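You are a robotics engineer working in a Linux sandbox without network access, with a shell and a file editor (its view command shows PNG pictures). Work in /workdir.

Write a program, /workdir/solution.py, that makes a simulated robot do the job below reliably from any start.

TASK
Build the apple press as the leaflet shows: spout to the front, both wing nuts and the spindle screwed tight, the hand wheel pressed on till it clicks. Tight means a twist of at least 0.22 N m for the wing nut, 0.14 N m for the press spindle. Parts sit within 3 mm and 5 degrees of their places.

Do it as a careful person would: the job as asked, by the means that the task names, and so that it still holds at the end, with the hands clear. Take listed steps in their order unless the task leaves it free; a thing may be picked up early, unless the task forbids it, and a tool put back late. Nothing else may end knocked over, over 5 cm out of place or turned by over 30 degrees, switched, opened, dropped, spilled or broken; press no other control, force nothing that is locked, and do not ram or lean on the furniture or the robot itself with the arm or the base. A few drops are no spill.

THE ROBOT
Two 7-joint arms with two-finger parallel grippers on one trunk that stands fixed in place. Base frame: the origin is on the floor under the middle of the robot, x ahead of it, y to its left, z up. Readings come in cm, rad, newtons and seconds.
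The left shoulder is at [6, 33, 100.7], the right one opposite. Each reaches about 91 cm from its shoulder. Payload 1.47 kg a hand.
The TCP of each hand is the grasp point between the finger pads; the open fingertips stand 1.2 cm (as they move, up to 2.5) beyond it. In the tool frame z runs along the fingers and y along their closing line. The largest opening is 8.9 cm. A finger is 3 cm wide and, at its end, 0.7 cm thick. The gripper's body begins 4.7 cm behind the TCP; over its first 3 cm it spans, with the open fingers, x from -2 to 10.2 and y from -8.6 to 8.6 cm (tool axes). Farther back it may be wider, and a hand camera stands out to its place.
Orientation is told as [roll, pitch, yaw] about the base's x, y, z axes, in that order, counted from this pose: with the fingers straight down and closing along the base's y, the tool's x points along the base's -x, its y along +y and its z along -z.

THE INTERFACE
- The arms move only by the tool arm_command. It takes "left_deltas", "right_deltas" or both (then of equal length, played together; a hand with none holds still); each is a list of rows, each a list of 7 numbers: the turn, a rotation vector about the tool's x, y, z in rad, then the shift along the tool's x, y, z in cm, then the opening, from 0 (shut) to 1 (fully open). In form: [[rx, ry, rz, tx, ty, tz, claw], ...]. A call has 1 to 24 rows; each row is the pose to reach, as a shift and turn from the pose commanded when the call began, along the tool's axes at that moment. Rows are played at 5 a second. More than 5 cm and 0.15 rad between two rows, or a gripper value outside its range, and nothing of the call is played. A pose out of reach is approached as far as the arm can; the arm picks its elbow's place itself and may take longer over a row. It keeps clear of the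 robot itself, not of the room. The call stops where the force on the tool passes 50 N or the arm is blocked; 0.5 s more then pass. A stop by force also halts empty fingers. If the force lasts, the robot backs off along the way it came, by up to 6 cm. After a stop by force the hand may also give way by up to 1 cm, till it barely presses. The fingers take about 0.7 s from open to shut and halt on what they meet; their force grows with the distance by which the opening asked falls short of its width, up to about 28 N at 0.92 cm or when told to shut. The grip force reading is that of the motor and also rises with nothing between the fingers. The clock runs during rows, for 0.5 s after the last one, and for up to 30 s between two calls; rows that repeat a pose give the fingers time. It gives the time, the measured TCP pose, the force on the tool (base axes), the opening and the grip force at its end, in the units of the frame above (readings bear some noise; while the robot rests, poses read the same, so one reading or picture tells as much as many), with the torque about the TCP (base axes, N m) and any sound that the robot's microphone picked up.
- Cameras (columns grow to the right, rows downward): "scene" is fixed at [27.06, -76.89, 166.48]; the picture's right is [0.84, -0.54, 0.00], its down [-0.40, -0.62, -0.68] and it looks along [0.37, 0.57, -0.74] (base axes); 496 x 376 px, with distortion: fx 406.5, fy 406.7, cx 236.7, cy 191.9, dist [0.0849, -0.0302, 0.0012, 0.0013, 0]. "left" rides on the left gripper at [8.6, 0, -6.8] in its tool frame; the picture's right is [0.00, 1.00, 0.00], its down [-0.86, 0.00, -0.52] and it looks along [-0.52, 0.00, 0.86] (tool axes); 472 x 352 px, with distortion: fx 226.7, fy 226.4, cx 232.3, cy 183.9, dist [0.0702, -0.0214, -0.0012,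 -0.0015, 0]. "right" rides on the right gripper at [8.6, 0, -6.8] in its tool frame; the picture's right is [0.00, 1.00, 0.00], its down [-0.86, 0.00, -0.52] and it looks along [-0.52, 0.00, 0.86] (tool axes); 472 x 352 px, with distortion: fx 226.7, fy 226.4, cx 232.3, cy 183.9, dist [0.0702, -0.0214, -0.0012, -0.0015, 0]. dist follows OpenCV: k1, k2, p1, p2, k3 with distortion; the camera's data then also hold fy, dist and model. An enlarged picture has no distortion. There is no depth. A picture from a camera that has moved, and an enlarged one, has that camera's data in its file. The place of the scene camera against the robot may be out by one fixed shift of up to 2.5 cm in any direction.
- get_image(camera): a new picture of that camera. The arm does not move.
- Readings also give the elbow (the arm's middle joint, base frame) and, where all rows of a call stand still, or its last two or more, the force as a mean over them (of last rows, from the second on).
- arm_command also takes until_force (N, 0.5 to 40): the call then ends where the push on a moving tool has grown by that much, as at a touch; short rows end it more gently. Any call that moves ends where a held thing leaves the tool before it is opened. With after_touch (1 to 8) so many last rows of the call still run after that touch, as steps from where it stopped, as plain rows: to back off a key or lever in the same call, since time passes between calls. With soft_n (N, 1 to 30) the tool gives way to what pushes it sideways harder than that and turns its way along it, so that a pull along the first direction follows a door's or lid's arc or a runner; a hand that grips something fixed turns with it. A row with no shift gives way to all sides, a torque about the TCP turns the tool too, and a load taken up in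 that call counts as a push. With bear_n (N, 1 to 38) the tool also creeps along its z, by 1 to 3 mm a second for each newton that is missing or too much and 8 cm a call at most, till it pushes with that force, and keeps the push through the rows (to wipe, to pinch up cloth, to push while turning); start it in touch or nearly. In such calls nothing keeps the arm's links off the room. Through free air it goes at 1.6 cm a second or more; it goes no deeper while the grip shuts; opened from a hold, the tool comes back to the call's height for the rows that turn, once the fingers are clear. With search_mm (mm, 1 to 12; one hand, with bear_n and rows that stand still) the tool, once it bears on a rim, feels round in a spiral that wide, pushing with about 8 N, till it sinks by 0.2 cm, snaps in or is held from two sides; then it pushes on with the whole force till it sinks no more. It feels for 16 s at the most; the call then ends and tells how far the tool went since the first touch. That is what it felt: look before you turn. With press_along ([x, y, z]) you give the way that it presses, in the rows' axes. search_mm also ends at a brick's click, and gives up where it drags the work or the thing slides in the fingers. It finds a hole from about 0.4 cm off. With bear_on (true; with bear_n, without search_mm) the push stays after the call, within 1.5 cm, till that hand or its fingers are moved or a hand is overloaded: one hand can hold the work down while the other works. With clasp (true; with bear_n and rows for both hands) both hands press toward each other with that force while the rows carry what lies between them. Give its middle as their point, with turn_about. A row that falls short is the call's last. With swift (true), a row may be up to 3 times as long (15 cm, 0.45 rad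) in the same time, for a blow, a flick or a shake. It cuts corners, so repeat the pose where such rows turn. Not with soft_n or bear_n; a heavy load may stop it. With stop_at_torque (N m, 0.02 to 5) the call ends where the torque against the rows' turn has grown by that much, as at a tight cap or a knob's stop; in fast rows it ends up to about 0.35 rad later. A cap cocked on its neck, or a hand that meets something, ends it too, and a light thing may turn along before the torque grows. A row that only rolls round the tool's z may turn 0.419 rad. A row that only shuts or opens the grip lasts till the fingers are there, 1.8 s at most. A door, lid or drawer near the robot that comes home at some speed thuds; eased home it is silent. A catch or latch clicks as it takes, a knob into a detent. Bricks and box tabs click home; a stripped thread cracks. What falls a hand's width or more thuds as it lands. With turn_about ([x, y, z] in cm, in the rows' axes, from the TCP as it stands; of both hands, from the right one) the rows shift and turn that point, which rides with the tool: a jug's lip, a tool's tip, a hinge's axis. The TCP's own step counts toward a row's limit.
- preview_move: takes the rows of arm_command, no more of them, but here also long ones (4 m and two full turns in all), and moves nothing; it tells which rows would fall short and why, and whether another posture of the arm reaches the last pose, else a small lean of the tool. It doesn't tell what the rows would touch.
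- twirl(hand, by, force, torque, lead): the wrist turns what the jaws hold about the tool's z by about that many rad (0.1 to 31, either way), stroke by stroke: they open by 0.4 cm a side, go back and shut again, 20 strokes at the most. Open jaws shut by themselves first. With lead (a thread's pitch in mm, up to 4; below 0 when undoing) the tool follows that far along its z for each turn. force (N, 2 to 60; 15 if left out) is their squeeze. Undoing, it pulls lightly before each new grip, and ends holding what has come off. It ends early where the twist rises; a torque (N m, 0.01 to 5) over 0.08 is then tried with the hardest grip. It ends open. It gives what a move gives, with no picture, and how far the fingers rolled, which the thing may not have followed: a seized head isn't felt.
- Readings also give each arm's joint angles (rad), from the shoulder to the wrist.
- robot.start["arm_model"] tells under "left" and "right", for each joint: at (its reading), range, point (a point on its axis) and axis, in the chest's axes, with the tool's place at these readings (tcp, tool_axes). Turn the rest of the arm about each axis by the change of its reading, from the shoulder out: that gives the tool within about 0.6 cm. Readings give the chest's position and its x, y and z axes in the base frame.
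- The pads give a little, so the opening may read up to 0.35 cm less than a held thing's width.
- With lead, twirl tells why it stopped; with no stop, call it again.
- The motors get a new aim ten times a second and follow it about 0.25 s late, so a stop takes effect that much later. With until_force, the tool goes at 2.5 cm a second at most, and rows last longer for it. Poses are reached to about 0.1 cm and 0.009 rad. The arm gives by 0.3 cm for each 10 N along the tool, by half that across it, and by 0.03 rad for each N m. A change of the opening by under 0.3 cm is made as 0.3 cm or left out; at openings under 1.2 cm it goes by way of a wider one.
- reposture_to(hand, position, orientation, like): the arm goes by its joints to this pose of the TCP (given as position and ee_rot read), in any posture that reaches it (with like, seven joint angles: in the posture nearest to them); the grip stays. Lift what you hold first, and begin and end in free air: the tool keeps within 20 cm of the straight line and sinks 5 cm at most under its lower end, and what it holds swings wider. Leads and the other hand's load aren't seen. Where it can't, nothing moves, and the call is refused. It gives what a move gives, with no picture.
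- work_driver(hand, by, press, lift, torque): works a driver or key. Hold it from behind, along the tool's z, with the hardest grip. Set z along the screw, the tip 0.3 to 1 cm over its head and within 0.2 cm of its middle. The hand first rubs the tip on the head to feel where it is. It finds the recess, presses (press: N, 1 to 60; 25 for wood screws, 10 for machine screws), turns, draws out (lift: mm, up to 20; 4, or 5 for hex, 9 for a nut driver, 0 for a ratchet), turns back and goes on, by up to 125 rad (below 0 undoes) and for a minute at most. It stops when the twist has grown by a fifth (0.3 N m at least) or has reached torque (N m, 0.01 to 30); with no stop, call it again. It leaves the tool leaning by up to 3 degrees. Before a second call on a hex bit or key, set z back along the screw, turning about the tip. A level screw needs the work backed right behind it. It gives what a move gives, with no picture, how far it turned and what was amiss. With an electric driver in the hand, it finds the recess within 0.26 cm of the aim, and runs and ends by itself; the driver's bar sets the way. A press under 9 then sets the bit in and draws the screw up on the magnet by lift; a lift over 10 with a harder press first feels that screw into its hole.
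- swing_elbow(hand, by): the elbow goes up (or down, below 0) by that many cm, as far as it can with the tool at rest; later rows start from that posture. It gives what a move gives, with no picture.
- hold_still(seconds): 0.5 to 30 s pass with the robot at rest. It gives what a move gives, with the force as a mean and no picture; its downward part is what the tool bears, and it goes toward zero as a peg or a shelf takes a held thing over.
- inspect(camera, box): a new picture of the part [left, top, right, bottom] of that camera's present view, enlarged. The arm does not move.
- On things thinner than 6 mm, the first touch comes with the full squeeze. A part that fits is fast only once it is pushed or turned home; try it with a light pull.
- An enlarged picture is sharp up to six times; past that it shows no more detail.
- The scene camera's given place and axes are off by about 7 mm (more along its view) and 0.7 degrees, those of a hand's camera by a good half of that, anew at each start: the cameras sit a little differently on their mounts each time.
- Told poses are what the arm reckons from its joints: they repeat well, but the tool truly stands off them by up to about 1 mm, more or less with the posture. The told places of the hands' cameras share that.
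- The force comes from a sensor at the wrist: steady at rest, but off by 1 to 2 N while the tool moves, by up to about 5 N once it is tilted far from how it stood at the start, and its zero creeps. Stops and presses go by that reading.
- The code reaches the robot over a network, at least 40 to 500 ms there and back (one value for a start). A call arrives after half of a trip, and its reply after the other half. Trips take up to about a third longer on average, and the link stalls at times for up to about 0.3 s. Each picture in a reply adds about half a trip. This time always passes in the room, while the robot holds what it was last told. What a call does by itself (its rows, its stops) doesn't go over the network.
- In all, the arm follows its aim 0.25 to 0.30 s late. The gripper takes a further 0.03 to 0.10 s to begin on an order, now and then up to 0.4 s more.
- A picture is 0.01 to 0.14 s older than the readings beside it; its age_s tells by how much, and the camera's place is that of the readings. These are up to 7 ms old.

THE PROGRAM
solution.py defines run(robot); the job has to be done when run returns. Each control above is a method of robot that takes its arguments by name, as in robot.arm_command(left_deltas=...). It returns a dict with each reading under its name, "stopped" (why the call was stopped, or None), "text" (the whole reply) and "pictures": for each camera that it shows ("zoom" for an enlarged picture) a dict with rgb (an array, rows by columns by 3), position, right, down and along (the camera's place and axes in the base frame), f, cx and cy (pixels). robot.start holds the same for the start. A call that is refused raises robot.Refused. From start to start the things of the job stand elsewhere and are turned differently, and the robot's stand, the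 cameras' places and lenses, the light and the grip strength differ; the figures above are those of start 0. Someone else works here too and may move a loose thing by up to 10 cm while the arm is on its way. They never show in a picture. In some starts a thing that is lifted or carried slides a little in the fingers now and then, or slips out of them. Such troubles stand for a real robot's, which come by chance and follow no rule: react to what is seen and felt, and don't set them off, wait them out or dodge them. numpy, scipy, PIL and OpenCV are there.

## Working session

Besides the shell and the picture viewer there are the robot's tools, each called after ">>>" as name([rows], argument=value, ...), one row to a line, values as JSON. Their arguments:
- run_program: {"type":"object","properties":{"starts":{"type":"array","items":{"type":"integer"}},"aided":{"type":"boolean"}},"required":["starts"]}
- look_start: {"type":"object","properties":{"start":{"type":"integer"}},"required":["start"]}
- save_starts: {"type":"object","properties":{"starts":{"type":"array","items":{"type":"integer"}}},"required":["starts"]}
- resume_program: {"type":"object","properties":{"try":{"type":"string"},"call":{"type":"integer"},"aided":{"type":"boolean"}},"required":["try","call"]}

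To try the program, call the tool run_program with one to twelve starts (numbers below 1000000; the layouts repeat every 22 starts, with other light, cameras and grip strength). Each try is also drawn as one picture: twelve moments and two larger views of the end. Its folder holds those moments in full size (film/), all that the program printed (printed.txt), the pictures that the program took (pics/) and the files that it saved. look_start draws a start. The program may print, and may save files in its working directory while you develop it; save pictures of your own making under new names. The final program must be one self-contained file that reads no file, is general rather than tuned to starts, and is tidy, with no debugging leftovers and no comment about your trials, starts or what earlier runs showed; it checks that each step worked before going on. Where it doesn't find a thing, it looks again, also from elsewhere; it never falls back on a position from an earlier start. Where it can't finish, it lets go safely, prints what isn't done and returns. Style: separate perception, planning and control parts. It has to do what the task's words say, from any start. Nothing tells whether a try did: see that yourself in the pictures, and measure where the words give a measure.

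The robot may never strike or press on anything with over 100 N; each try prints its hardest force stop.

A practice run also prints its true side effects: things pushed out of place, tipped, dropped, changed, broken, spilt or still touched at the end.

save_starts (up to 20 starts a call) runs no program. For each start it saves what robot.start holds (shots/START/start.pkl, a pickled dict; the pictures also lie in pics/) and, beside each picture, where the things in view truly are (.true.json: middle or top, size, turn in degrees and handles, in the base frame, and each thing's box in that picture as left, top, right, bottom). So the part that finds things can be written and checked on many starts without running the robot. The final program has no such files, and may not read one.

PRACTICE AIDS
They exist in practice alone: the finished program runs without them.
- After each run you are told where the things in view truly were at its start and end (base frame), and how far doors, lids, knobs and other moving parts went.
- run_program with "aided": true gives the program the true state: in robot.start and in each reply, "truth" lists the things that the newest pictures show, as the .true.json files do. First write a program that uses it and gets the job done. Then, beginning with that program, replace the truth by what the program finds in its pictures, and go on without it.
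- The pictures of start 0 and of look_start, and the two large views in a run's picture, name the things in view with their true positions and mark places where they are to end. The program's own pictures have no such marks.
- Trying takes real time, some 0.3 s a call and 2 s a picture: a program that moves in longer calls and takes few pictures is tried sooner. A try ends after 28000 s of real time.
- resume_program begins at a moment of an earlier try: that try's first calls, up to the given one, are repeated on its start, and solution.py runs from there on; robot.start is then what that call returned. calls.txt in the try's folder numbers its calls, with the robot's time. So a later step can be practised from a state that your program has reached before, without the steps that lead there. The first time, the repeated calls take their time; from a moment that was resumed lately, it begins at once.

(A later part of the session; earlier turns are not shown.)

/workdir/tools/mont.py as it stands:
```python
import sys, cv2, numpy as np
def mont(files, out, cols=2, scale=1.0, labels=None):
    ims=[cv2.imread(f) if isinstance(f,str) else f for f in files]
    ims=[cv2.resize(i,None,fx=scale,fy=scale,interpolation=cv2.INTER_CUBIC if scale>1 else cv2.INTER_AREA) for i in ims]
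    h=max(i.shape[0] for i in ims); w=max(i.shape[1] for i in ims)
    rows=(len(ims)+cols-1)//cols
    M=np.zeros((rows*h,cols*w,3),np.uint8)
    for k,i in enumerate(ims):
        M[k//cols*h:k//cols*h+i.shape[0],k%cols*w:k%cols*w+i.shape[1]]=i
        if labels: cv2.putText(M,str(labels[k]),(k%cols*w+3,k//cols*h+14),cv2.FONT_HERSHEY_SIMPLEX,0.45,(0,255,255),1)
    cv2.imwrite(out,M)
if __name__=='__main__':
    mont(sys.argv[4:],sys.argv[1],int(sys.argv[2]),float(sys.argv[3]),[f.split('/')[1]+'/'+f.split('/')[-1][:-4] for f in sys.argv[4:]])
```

```bash
cd /workdir; mkdir -p src exp; cat > exp/lib0.py <<'EOF'
import pickle, time
import numpy as np, cv2
from scipy.spatial.transform import Rotation as Rot
DOWN = np.diag([-1.0, 1.0, -1.0])
def rv(v): return Rot.from_rotvec(v).as_matrix()
def rz(a): return rv([0,0,a])
def ry(a): return rv([0,a,0])
def rx(a): return rv([a,0,0])
def ori(yaw=0.0, tilt=0.0):
    return rz(np.radians(yaw)) @ ry(-np.radians(tilt)) @ DOWN
class Bot:
    def __init__(s, robot):
        s.r=robot; s.last=robot.start; s.claw={'left':1.0,'right':1.0}; s.n=0
    def pose(s,h):
        return np.array(s.last[h+'_position'],float), Rot.from_euler('xyz',s.last[h+'_ee_rot']).as_matrix()@DOWN
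    def move(s,h,p,R=None,claw=None,step=3.0,**kw):
        p0,R0=s.pose(h)
        if R is None: R=R0
        if claw is not None: s.claw[h]=claw
        d=R0.T@(np.array(p)-p0); w=Rot.from_matrix(R0.T@R).as_rotvec()
        n=int(max(1,np.ceil(np.linalg.norm(d)/step),np.ceil(np.linalg.norm(w)/0.13)))
        m=min(n,22)
        rows=[[*(w*k/n),*(d*k/n),s.claw[h]] for k in range(1,m+1)]
        rows+= [rows[-1]]*2
        s.last=s.r.arm_command(**{h+'_deltas':[[float(x) for x in r] for r in rows]},**kw)
        if s.last['stopped']: print('STOP',s.last['stopped'])
        elif n>m: return s.move(h,p,R,claw,step,**kw)
        return s.last
    def cam(s,h):
        p,R=s.pose(h)
        A=np.array([[0,1,0],[-.8549,0,-.5188],[-.5188,0,.8549]])
        return p+R@np.array([8.6,0,-6.8]), A@R.T
    def zoom(s,h,pt,half):
        c,A=s.cam(h); q=A@(np.array(pt)-c); k=s.r.start['pictures'][h]
        x,y=q[:2]/q[2]; r2=x*x+y*y; g=1+k['dist'][0]*r2+k['dist'][1]*r2*r2
        u,v=k['f']*x*g+k['cx'],k['fy']*y*g+k['cy']; hh=max(k['f']*half/q[2],29.4); hw=hh*472/352
        hh=min(hh,175); hw=min(hw,235)
        u=np.clip(u,hw,472-hw); v=np.clip(v,hh,352-hh)
        r=s.r.inspect(camera=h,box=[int(u-hw),int(v-hh),int(u+hw),int(v+hh)])
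        s.keep(r,h); return r
    def image(s,h):
        r=s.r.get_image(camera=h); s.keep(r,h); return r
    def keep(s,r,h):
        s.last=r
        d={k:v for k,v in r.items() if k!='pictures'}; d['hand']=h
        d['pictures']={k:dict(v) for k,v in r['pictures'].items()}
        pickle.dump(d,open(f'v{s.n:03d}.pkl','wb')); s.n+=1
    def aim(s,h,pt,dist,yaw,lean):
        """camera looks at pt from dist; lean = angle of the line of sight from vertical"""
        R=ori(yaw,lean-31.25)
        along=R@np.array([-.5188,0,.8549])
        return np.array(pt)-dist*along-R@np.array([8.6,0,-6.8]),R
EOF
cat > exp/e1.py <<'EOF'
def run(robot):
    b=Bot(robot)
    t=time.time()
    r=b.move('right',[55,-35,108],ori(0,-25)); print(r['text'], r['pictures'].keys(), time.time()-t, type(r), type(r['pictures']))
    t=time.time(); r=b.image('right'); print(r['text'],time.time()-t, [x['name'] for x in r.get('truth',[])])
    r=b.move('right',[62,-48,100],ori(0,-20)); print(r['right_position'],r['right_ee_rot'],r['right_joint angles'])
    t=time.time(); r=b.image('right'); print(time.time()-t, r.get('truth'))
    t=time.time(); r=b.zoom('right',[62,-45,75],10); print(r['text'],time.time()-t, r.get('truth'), r.keys())
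    r=b.move('left',[62,25,105],ori(0,-20)); print(r['left_position'],r['left_ee_rot'],r['left_joint angles'])
    r=b.image('left')
    print(robot.preview_move(right_deltas=[[0,0,0,-30,0,0,1]]))
    print(robot.preview_move(right_deltas=[[0,0,3,0,0,0,1]])['text'])
    print(robot.preview_move(right_deltas=[[0,0,-3,0,0,0,1]])['text'])
EOF
cat exp/lib0.py exp/e1.py > solution.py
```

```text
(no output)
```

>>> run_program(starts=[0], aided=true)

```text
start 0: the program crashed; ended at 4 s after 2 calls; force stops 0; side effects: none; picture: runs/003_start0/film.png
truly, at the start (base frame, cm): apple press base middle [72.4, -10.9, 82.9], turned 94.0 degrees; juice pan middle [80.3, 15.4, 75.2], turned -83.0 degrees; basket disc middle [79.8, -34.1, 75.6], turned -89.0 degrees; basket stave middle [52.5, 25.3, 78.3], turned -88.0 degrees; basket stave middle [52.6, 20.7, 78.3], turned -88.0 degrees; basket stave middle [52.8, 16.1, 78.3], turned -88.0 degrees; basket stave middle [52.9, 11.5, 78.3], turned -88.0 degrees; basket stave middle [58.9, 25.5, 78.3], turned -88.0 degrees; basket stave middle [59.0, 20.9, 78.3], turned -88.0 degrees; basket stave middle [59.2, 16.3, 78.3], turned -88.0 degrees; basket stave middle [59.3, 11.7, 78.3], turned -88.0 degrees; basket hoop middle [85.1, -52.9, 74.8], turned 51.0 degrees; pressing plate middle [70.4, 37.3, 77.1], turned 35.0 degrees; cross beam middle [57.4, -6.3, 75.6], turned 87.0 degrees; brass spacer middle [67.6, -33.7, 76.0], turned -13.0 degrees; brass spacer middle [86.0, -14.4, 76.0], turned 73.0 degrees
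truly, at the end (base frame, cm): apple press base middle [72.4, -10.9, 82.9], turned 94.0 degrees; juice pan middle [80.3, 15.4, 75.2], turned -83.0 degrees; basket disc middle [79.8, -34.1, 75.6], turned -89.0 degrees; basket stave middle [52.5, 25.3, 78.3], turned -88.0 degrees; basket stave middle [52.6, 20.7, 78.3], turned -88.0 degrees; basket stave middle [52.8, 16.1, 78.3], turned -88.0 degrees; basket stave middle [52.9, 11.5, 78.3], turned -88.0 degrees; basket stave middle [58.9, 25.5, 78.3], turned -88.0 degrees; basket stave middle [59.0, 20.9, 78.3], turned -88.0 degrees; basket stave middle [59.2, 16.3, 78.3], turned -88.0 degrees; basket stave middle [59.3, 11.7, 78.3], turned -88.0 degrees; basket hoop middle [85.1, -52.9, 74.8], turned 51.0 degrees; pressing plate middle [70.4, 37.3, 77.1], turned 35.0 degrees; cross beam middle [57.4, -6.3, 75.6], turned 87.0 degrees; brass spacer middle [67.6, -33.7, 76.0], turned -13.0 degrees; brass spacer middle [86.0, -14.4, 76.0], turned 73.0 degrees
t: 3.3
left_position: [35.96, 15.52, 108.74]
left_ee_rot: [0.0, 0.0, 0.0]
left_ft_force: [-0.1, -0.1, 0.2]
left_mean force: [-0.02, -0.04, 0.14]
left_ft_torque: [0.02, 0.0, 0.0]
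left_grip_width: 8.88
left_gripper_force: 0.1
left_joint angles: [1.096, -0.499, -0.428, 2.117, -0.199, 1.487, -2.409]
left_elbow: [3.41, 42.71, 128.69]
right_position: [55.0, -35.02, 108.02]
right_ee_rot: [-0.002, 0.433, -0.002]
right_ft_force: [0.9, -0.1, 0.5]
right_mean force: [0.95, -0.32, 0.48]
right_ft_torque: [0.03, 0.09, 0.0]
right_grip_width: 8.88
right_gripper_force: 0.1
right_joint angles: [-0.29, 0.534, 0.433, 1.002, -0.183, 2.077, -3.06]
right_elbow: [24.89, -36.31, 123.48]
right joints allow a turn about the tool's z of: [6.283, 0.0]
chest position: [-0.0, -0.01, 100.7]
chest axes: [[1.0, 0.0, 0.0], [0.0, 1.0, 0.0], [0.0, 0.0, 1.0]] dict_keys([]) 1.874769926071167 <class 'dict'> <class 'dict'>
taken 0.43210554122924805 ['apple press base', 'juice pan', 'basket disc', 'basket stave', 'basket stave', 'basket stave', 'basket stave', 'basket stave', 'basket stave', 'basket stave', 'basket stave', 'basket hoop', 'pressing plate', 'cross beam', 'brass spacer', 'brass spacer']
Traceback (most recent call last):
  File "solution.py", line 58, in run
    r=b.move('right',[62,-48,100],ori(0,-20)); print(r['right_position'],r['right_ee_rot'],r['right_joint angles'])
  File "solution.py", line 17, in move
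    p0,R0=s.pose(h)
          ~~~~~~^^^
  File "solution.py", line 15, in pose
    return np.array(s.last[h+'_position'],float), Rot.from_euler('xyz',s.last[h+'_ee_rot']).as_matrix()@DOWN
                    ~~~~~~^^^^^^^^^^^^^^^
KeyError: 'right_position'
```

```bash
cd /workdir; python3 - <<'EOF'
s=open('exp/lib0.py').read()
s=s.replace("""        s.last=r
        d={k:v for k,v in r.items() if k!='pictures'}; d['hand']=h""","""        d={k:v for k,v in {**s.last,**r}.items() if k!='pictures'}; d['hand']=h""")
s+='''    def rep(s,h,p,R,like=None):
        e=Rot.from_matrix(R@DOWN).as_euler('xyz')
        kw={} if like is None else {'like':list(map(float,like))}
        s.last=s.r.reposture_to(hand=h,position=list(map(float,p)),orientation=list(map(float,e)),**kw); return s.last
    def say(s,h,tag=''):
        r=s.last; print(tag,r['t'],r[h+'_position'],r[h+'_ee_rot'],'q',r[h+'_joint angles'],'w',r[h+'_grip_width'],'F',r[h+'_ft_force'],r['stopped'])
'''
open('exp/lib0.py','w').write(s)
EOF
cat > exp/e1.py <<'EOF'
def run(robot):
    b=Bot(robot)
    for h,p in (('right',[50,-35,108]),('left',[50,30,108])):
        q=list(robot.start[h+'_joint angles']); q[6]=0; q[0]=0;q[2]=0;q[4]=0
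        r=b.rep(h,p,ori(180,-31.25),q); b.say(h); b.image(h)
    print(r['text'][-400:])
    h='right'
    b.move(h,[62,-45,105]); b.say(h); r=b.image(h)
    print([x['name'] for x in r['truth']])
    b.move(h,[58,-48,92]); b.say(h); r=b.image(h)
    print(r['truth'])
    r=b.zoom(h,[58,-48,75],8)
    print(r.get('truth'))
    b.move(h,[62,-12,108]); b.say(h); r=b.image(h)
    h='left'
    b.move(h,[62,22,105]); b.say(h); r=b.image(h)
    print(robot.preview_move(right_deltas=[[0,0,0,30,0,0,1]]))
    print(robot.preview_move(right_deltas=[[0,0,3.5,0,0,0,1]])['text'])
EOF
cat exp/lib0.py exp/e1.py > solution.py
```

```text
(no output)
```

>>> run_program(starts=[0], aided=true)

```text
start 0: the program ran to its end; ended at 18 s after 15 calls; force stops 0; side effects: none; picture: runs/004_start0/film.png
truly, at the start (base frame, cm): apple press base middle [72.4, -10.9, 82.9], turned 94.0 degrees; juice pan middle [80.3, 15.4, 75.2], turned -83.0 degrees; basket disc middle [79.8, -34.1, 75.6], turned -89.0 degrees; basket stave middle [52.5, 25.3, 78.3], turned -88.0 degrees; basket stave middle [52.6, 20.7, 78.3], turned -88.0 degrees; basket stave middle [52.8, 16.1, 78.3], turned -88.0 degrees; basket stave middle [52.9, 11.5, 78.3], turned -88.0 degrees; basket stave middle [58.9, 25.5, 78.3], turned -88.0 degrees; basket stave middle [59.0, 20.9, 78.3], turned -88.0 degrees; basket stave middle [59.2, 16.3, 78.3], turned -88.0 degrees; basket stave middle [59.3, 11.7, 78.3], turned -88.0 degrees; basket hoop middle [85.1, -52.9, 74.8], turned 51.0 degrees; pressing plate middle [70.4, 37.3, 77.1], turned 35.0 degrees; cross beam middle [57.4, -6.3, 75.6], turned 87.0 degrees; brass spacer middle [67.6, -33.7, 76.0], turned -13.0 degrees; brass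 spacer middle [86.0, -14.4, 76.0], turned 73.0 degrees
truly, at the end (base frame, cm): apple press base middle [72.4, -10.9, 82.9], turned 94.0 degrees; juice pan middle [80.3, 15.4, 75.2], turned -83.0 degrees; basket disc middle [79.8, -34.1, 75.6], turned -89.0 degrees; basket stave middle [52.5, 25.3, 78.3], turned -88.0 degrees; basket stave middle [52.6, 20.7, 78.3], turned -88.0 degrees; basket stave middle [52.8, 16.1, 78.3], turned -88.0 degrees; basket stave middle [52.9, 11.5, 78.3], turned -88.0 degrees; basket stave middle [58.9, 25.5, 78.3], turned -88.0 degrees; basket stave middle [59.0, 20.9, 78.3], turned -88.0 degrees; basket stave middle [59.2, 16.3, 78.3], turned -88.0 degrees; basket stave middle [59.3, 11.7, 78.3], turned -88.0 degrees; basket hoop middle [85.1, -52.9, 74.8], turned 51.0 degrees; pressing plate middle [70.4, 37.3, 77.1], turned 35.0 degrees; cross beam middle [57.4, -6.3, 75.6], turned 87.0 degrees; brass spacer middle [67.6, -33.7, 76.0], turned -13.0 degrees; brass spacer middle [86.0, -14.4, 76.0], turned 73.0 degrees
', 'right hand would fall short': 'row 1 (row 1: the arm is stretched; short by 12.3 cm and 0.0 rad; no clear posture reaches the last pose from here)', 'truth': [{'name': 'apple press base', 'centre': [72.4, -10.9, 82.9], 'size': [26.0, 19.0, 17.9], 'yaw': 94.0, 'tilt': 0, 'foot_top_z': [74.0, 91.9]}, {'name': 'juice pan', 'centre': [80.3, 15.4, 75.2], 'size': [16.0, 19.2, 2.4], 'yaw': -83.0, 'tilt': 0, 'foot_top_z': [74.0, 76.4]}, {'name': 'basket disc', 'centre': [79.8, -34.1, 75.6], 'size': [12.6, 12.6, 3.2], 'yaw': -89.0, 'tilt': 0, 'foot_top_z': [74.0, 77.2]}, {'name': 'basket stave', 'centre': [52.5, 25.3, 78.3], 'size': [3.2, 0.8, 7.5], 'yaw': -88.0, 'tilt': 0, 'foot_top_z': [74.6, 82.1]}, {'name': 'basket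 stave', 'centre': [52.6, 20.7, 78.3], 'size': [3.2, 0.8, 7.5], 'yaw': -88.0, 'tilt': 0, 'foot_top_z': [74.6, 82.1]}, {'name': 'basket stave', 'centre': [52.8, 16.1, 78.3], 'size': [3.2, 0.8, 7.5], 'yaw': -88.0, 'tilt': 0, 'foot_top_z': [74.6, 82.1]}, {'name': 'basket stave', 'centre': [52.9, 11.5, 78.3], 'size': [3.2, 0.8, 7.5], 'yaw': -88.0, 'tilt': 0, 'foot_top_z': [74.6, 82.1]}, {'name': 'basket stave', 'centre': [58.9, 25.5, 78.3], 'size': [3.2, 0.8, 7.5], 'yaw': -88.0, 'tilt': 0, 'foot_top_z': [74.6, 82.1]}, {'name': 'basket stave', 'centre': [59.0, 20.9, 78.3], 'size': [3.2, 0.8, 7.5], 'yaw': -88.0, 'tilt': 0, 'foot_top_z': [74.6, 82.1]}, {'name': 'basket stave', 'centre': [59.2, 16.3, 78.3], 'size': [3.2, 0.8, 7.5], 'yaw': -88.0, 'tilt': 0, 'foot_top_z': [74.6, 82.1]}, {'name': 'basket stave', 'centre': [59.3, 11.7, 78.3], 'size': [3.2, 0.8, 7.5], 'yaw': -88.0, 'tilt': 0, 'foot_top_z': [74.6, 82.1]}, {'name': 'basket hoop', 'centre': [85.1, -52.9, 74.8], 'size': [12.0, 15.6, 1.6], 'yaw': 51.0, 'tilt': 0, 'foot_top_z': [74.0, 75.6]}, {'name': 'pressing plate', 'centre': [70.4, 37.3, 77.1], 'size': [8.7, 8.7, 6.2], 'yaw': 35.0, 'tilt': 0, 'foot_top_z': [74.0, 80.2]}, {'name': 'cross beam', 'centre': [57.4, -6.3, 75.6], 'size': [25.2, 3.4, 3.2], 'yaw': 87.0, 'tilt': 0, 'foot_top_z': [74.0, 77.2]}, {'name': 'brass spacer', 'centre': [67.6, -33.7, 76.0], 'size': [2.2, 2.1, 4.0], 'yaw': -13.0, 'tilt': 0, 'foot_top_z': [74.0, 78.0]}, {'name': 'brass spacer', 'centre': [86.0, -14.4, 76.0], 'size': [2.2, 2.1, 4.0], 'yaw': 73.0, 'tilt': 0, 'foot_top_z': [74.0, 78.0]}], 'pictures': {}}
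right hand would fall short: row 1 (row 1: joint 7 at its end (1 is at the shoulder); short by 0.1 cm and 0.087 rad; another posture of the arm reaches the last pose)
```

```bash
cd /workdir; cut -c1-260 runs/004_start0/printed.txt; ls runs/004_start0 runs/004_start0/pics | tr '\n' ' '; python3 tools/mont.py v/a.png 3 1 $(ls runs/004_start0/pics/*.png | tail -n +4)
```

```text
 3.1 [49.99, -34.98, 108.05] [-0.003, 0.543, -3.14] q [-0.648, -0.602, 0.49, 2.393, 0.508, 0.796, -0.429] w 8.88 F [-2.1, 0.5, -1.1] None
 6.5 [50.07, 29.99, 107.98] [0.003, 0.546, -3.137] q [-0.672, -0.658, 0.62, 2.389, 0.555, 0.806, -0.337] w 8.88 F [-0.3, 0.7, 0.4] None
t_position: [49.96, -35.0, 108.03]
right_ee_rot: [-0.002, 0.543, -3.139]
right_ft_force: [-2.0, -0.3, -1.2]
right_ft_torque: [0.0, -0.36, 0.04]
right_grip_width: 8.88
right_gripper_force: 0.1
right_joint angles: [-0.648, -0.602, 0.49, 2.395, 0.506, 0.796, -0.431]
right_elbow: [-2.7, -23.31, 127.49]
chest position: [-0.0, -0.01, 100.7]
chest axes: [[1.0, 0.0, 0.0], [0.0, 1.0, 0.0], [0.0, 0.0, 1.0]]
 8.9 [61.98, -45.08, 105.02] [0.0, 0.545, 3.138] q [-0.784, -0.049, 0.534, 2.054, 0.26, 0.613, -0.414] w 8.88 F [-2.2, -0.2, -1.1] None
['apple press base', 'juice pan', 'basket disc', 'basket stave', 'basket stave', 'basket stave', 'basket stave', 'basket stave', 'basket stave', 'basket stave', 'basket stave', 'basket hoop', 'pressing plate', 'cross beam', 'brass spacer', 'brass spacer']
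 11.2 [58.01, -47.99, 91.98] [0.0, 0.545, 3.138] q [-0.768, 0.052, 0.492, 2.339, 0.48, 0.258, -0.714] w 8.88 F [-1.6, -0.3, -1.1] None
[{'name': 'apple press base', 'centre': [72.4, -10.9, 82.9], 'size': [26.0, 19.0, 17.9], 'yaw': 94.0, 'tilt': 0, 'foot_top_z': [74.0, 91.9]}, {'name': 'juice pan', 'centre': [80.3, 15.4, 75.2], 'size': [16.0, 19.2, 2.4], 'yaw': -83.0, 'tilt': 0, 'foot_top_z': 
[{'name': 'apple press base', 'centre': [72.4, -10.9, 82.9], 'size': [26.0, 19.0, 17.9], 'yaw': 94.0, 'tilt': 0, 'foot_top_z': [74.0, 91.9]}, {'name': 'juice pan', 'centre': [80.3, 15.4, 75.2], 'size': [16.0, 19.2, 2.4], 'yaw': -83.0, 'tilt': 0, 'foot_top_z': 
 15.5 [61.94, -12.03, 108.08] [0.0, 0.545, 3.138] q [-0.634, 0.086, 1.086, 1.857, -0.424, 0.784, 0.668] w 8.88 F [-2.1, -0.3, -1.4] None
 17.7 [61.89, 22.01, 105.0] [0.003, 0.546, -3.14] q [-1.124, -0.209, 1.286, 2.073, 0.169, 0.593, 0.098] w 8.88 F [-0.2, 0.5, 0.3] None
{'stopped': None, 'text': 'right hand would fall short: row 1 (row 1: the arm is stretched; short by 12.3 cm and 0.0 rad; no clear posture reaches the last pose from here)', 'right hand would fall short': 'row 1 (row 1: the arm is stretched; short by 12.3 cm a
right hand would fall short: row 1 (row 1: joint 7 at its end (1 is at the shoulder); short by 0.1 cm and 0.087 rad; another posture of the arm reaches the last pose)
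runs/004_start0: calls.txt film film.png pics printed.txt solution.py v000.pkl v001.pkl v002.pkl v003.pkl v004.pkl v005.pkl v006.pkl  runs/004_start0/pics: 000_left.json 000_left.png 000_right.json 000_right.png 000_scene.json 000_scene.png 002_right.json 002_right.png 005_left.json 005_left.png 007_right.json 007_right.png 009_right.json 009_right.png 010_zoom.json 010_zoom.png 013_right.json 013_right.png 016_left.json 016_left.png 
```

View /workdir/v/a.png

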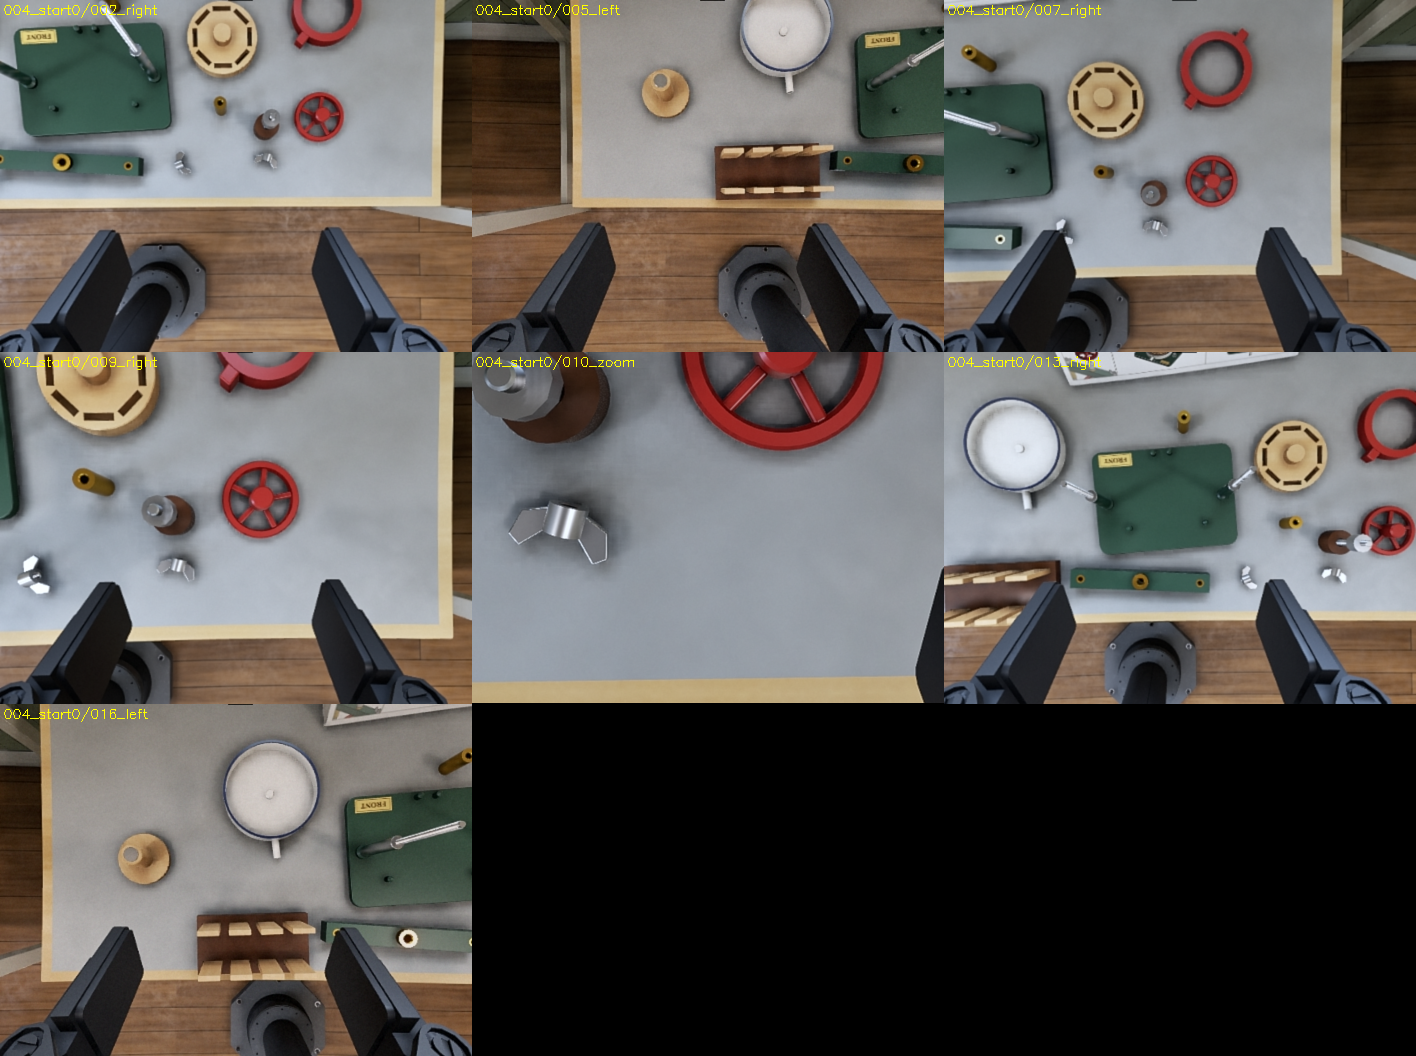

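```bash
cd /workdir
cat > exp/e2.py <<'EOF'
def run(robot):
    b=Bot(robot)
    for h,p in (('right',[50,-35,108]),('left',[50,30,108])):
        q=list(robot.start[h+'_joint angles']); q[6]=0; q[0]=0;q[2]=0;q[4]=0
        r=b.rep(h,p,ori(180,-31.25),q)
    def at(h,p,yaw,tilt,targets):
        b.move(h,p,ori(yaw,tilt)); b.last=robot.hold_still(seconds=0.5); b.say(h,b.n); b.image(h)
        for pt,half in targets: b.zoom(h,pt,half)
    h='right'
    nut=([56.5,-42.5,74.8],3); nut2=([55.5,-25.7,74.8],3); sp=([63,-42,80],6); wh=([64.5,-52,75],5.5); spc=([67.6,-33.7,76],3); disc=([79.8,-34.1,75.6],7); hoop=([85.1,-52.9,75],9)
    at(h,[55,-42,93],180,-31.25,[nut,nut2,([63,-42,84],2),wh,spc])
    at(h,[72,-42,95],180,-31.25,[disc,hoop,sp])
    at(h,[72,-42,93],180,0,[nut,nut2,sp,([63,-42,84],2),wh,spc,disc])
    at(h,[58,-62,93],100,0,[nut,nut2,sp,([63,-42,84],2),wh,spc,disc])
    at(h,[60,-64,82],90,25,[nut,nut2,sp,([63,-42,84],2),wh,spc,disc,([73,-21.5,86],7)])
    b.move(h,[58,-60,100],ori(100,0))
    at(h,[58,-12,108],180,-31.25,[([72.4,-10.9,75],14),([80.5,-10,75],4),([57.4,-6.3,76],11),([57.4,-6.3,76],3)])
    at(h,[72,-12,103],180,-75,[([100,-3,86],12),([100,-20,86],12),([97,-20,80],5),([97,-7,80],5),([97,2,80],5),([101,-26,88],5),([101,2,88],5),([104,-26,94],5),([104,-18,94],5),([104,-8,94],5)])
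    b.move(h,[50,-35,108],ori(180,-31.25))
    h='left'
    pan=([80.3,15.4,75.2],11); pl=([70.4,37.3,77],5); rack=([56,18.5,78],9)
    at(h,[68,22,98],180,-31.25,[pan,pl,([80.3,15.4,75.2],2)])
    at(h,[66,22,95],180,0,[rack,([59.1,18.5,78],5)])
    at(h,[62,55,95],270,0,[])
    at(h,[62,55,84],270,20,[pan,pl,rack,([70.5,14.4,75],3),([72,0,84],10),([57.4,-6.3,76],4)])
EOF
cat exp/lib0.py exp/e2.py > solution.py
```

```text
(no output)
```

>>> run_program(starts=[0])

```text
start 0: the program ran to its end; ended at 66 s after 92 calls; force stops 0; side effects: none; picture: runs/005_start0/film.png
truly, at the start (base frame, cm): apple press base middle [72.4, -10.9, 82.9], turned 94.0 degrees; juice pan middle [80.3, 15.4, 75.2], turned -83.0 degrees; basket disc middle [79.8, -34.1, 75.6], turned -89.0 degrees; basket stave middle [52.5, 25.3, 78.3], turned -88.0 degrees; basket stave middle [52.6, 20.7, 78.3], turned -88.0 degrees; basket stave middle [52.8, 16.1, 78.3], turned -88.0 degrees; basket stave middle [52.9, 11.5, 78.3], turned -88.0 degrees; basket stave middle [58.9, 25.5, 78.3], turned -88.0 degrees; basket stave middle [59.0, 20.9, 78.3], turned -88.0 degrees; basket stave middle [59.2, 16.3, 78.3], turned -88.0 degrees; basket stave middle [59.3, 11.7, 78.3], turned -88.0 degrees; basket hoop middle [85.1, -52.9, 74.8], turned 51.0 degrees; pressing plate middle [70.4, 37.3, 77.1], turned 35.0 degrees; cross beam middle [57.4, -6.3, 75.6], turned 87.0 degrees; brass spacer middle [67.6, -33.7, 76.0], turned -13.0 degrees; brass spacer middle [86.0, -14.4, 76.0], turned 73.0 degrees
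truly, at the end (base frame, cm): apple press base middle [72.4, -10.9, 82.9], turned 94.0 degrees; juice pan middle [80.3, 15.4, 75.2], turned -83.0 degrees; basket disc middle [79.8, -34.1, 75.6], turned -89.0 degrees; basket stave middle [52.5, 25.3, 78.3], turned -88.0 degrees; basket stave middle [52.6, 20.7, 78.3], turned -88.0 degrees; basket stave middle [52.8, 16.1, 78.3], turned -88.0 degrees; basket stave middle [52.9, 11.5, 78.3], turned -88.0 degrees; basket stave middle [58.9, 25.5, 78.3], turned -88.0 degrees; basket stave middle [59.0, 20.9, 78.3], turned -88.0 degrees; basket stave middle [59.2, 16.3, 78.3], turned -88.0 degrees; basket stave middle [59.3, 11.7, 78.3], turned -88.0 degrees; basket hoop middle [85.1, -52.9, 74.8], turned 51.0 degrees; pressing plate middle [70.4, 37.3, 77.1], turned 35.0 degrees; cross beam middle [57.4, -6.3, 75.6], turned 87.0 degrees; brass spacer middle [67.6, -33.7, 76.0], turned -13.0 degrees; brass spacer middle [86.0, -14.4, 76.0], turned 73.0 degrees
0 9.7 [55.06, -42.07, 93.01] [0.0, 0.546, 3.138] q [-0.649, -0.12, 0.49, 2.487, 0.546, 0.253, -0.639] w 8.88 F [-2.2, -0.4, -1.2] None
6 14.3 [71.98, -42.02, 94.99] [0.0, 0.546, 3.138] q [-0.532, 0.391, 0.419, 1.845, -0.157, 0.401, -0.056] w 8.88 F [-2.1, -0.1, -1.3] None
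10 18.3 [71.97, -41.95, 92.99] [0.0, 0.004, -3.136] q [-0.323, 0.773, 0.332, 1.063, -0.236, 1.335, -0.031] w 8.88 F [-0.3, 0.0, 0.0] None
18 24.2 [58.01, -61.97, 93.09] [0.0, 0.0, 1.747] q [-0.529, 0.454, 0.026, 1.539, -0.012, 1.15, 0.894] w 8.88 F [-0.3, -0.1, 0.0] None
26 28.8 [59.91, -64.02, 82.03] [0.005, -0.431, 1.569] q [-0.719, 0.922, 0.126, 1.098, 0.246, 1.396, 0.866] w 8.88 F [0.0, -0.9, -0.8] None
35 38.6 [57.91, -12.06, 107.94] [-0.002, 0.542, 3.14] q [-0.051, -0.094, 0.482, 2.005, -0.265, 0.738, 0.593] w 8.88 F [-2.0, -0.3, -1.0] None
40 43.0 [72.07, -11.94, 103.09] [0.017, 1.312, -3.123] q [-0.094, 0.328, 0.503, 1.878, -2.279, 0.552, 2.295] w 8.88 F [-4.2, -1.3, -3.6] None
51 52.4 [67.99, 22.0, 98.06] [0.002, 0.55, -3.138] q [-2.004, -0.374, 2.131, 1.951, 0.419, 0.469, -0.075] w 8.88 F [0.0, 0.7, 0.3] None
55 56.4 [66.05, 22.02, 94.98] [-0.004, -0.004, 3.138] q [-2.361, -0.663, 2.276, 1.389, 0.501, 1.321, -0.106] w 8.88 F [-0.1, 0.1, 0.0] None
58 61.8 [61.9, 54.94, 94.84] [0.002, 0.0, -1.569] q [-2.742, -0.771, 1.99, 1.443, 0.709, 1.379, 0.796] w 8.88 F [-0.2, 0.2, 0.3] None
59 65.0 [62.02, 54.98, 84.05] [0.0, -0.356, -1.572] q [-3.04, -0.946, 2.196, 1.344, 0.991, 1.517, 0.635] w 8.88 F [-0.1, -0.2, -0.2] None
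```

```bash
cd /workdir; cat > tools/vm.py <<'EOF'
import sys,pickle,glob,cv2
sys.path.insert(0,'/workdir/tools')
from mont import mont
def load(run,n):
    d=pickle.load(open(glob.glob(f'/workdir/runs/{run}*/v{n:03d}.pkl')[0],'rb')); d['pic']=list(d['pictures'].values())[0]; return d
if __name__=='__main__':
    out,run,cols,sc=sys.argv[1:5]; ns=[int(x) for x in sys.argv[5:]]
    mont([load(run,n)['pic']['rgb'][:,:,::-1].copy() for n in ns],out,int(cols),float(sc),ns)
EOF
python3 tools/vm.py v/a.png 005 4 0.9 1 2 3 4 11 12 14 13 27 28 30 29;  python3 tools/vm.py v/b.png 005 3 1 41 42 43 44 45 46 47 48 49
```

```text
(no output)
```

View /workdir/v/a.png

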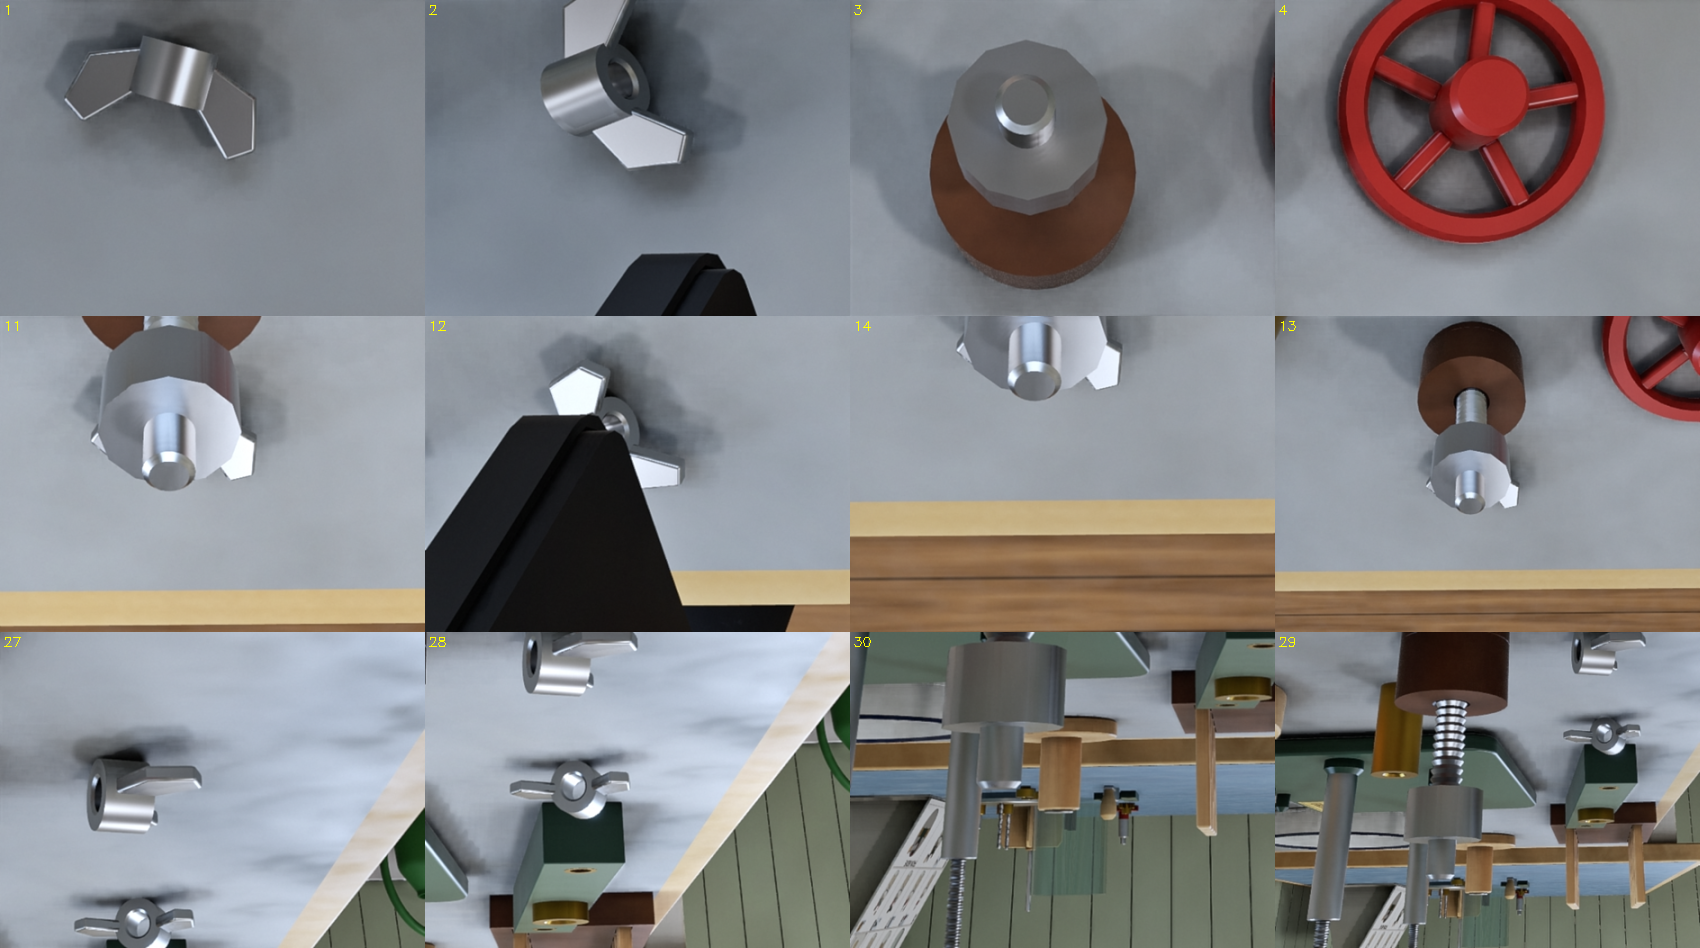

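View /workdir/v/b.png

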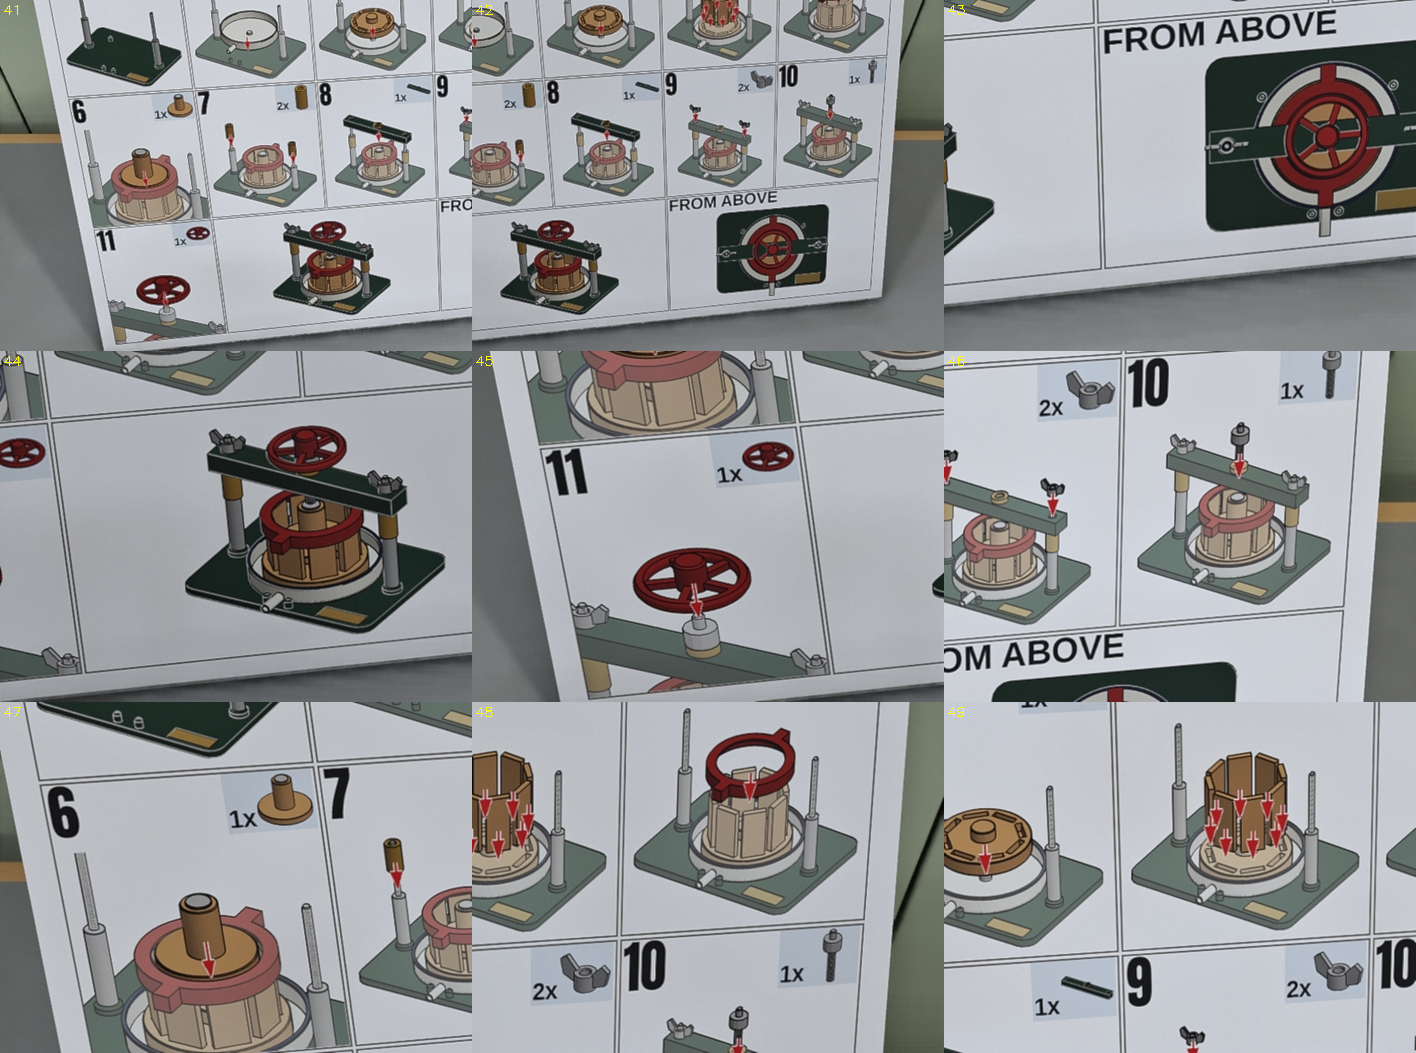

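```bash
cd /workdir; python3 tools/vm.py v/a.png 005 4 0.9 7 8 5 31 33 34 36 37 38 52 57 60 61 62 63 64
```

```text
(no output)
```

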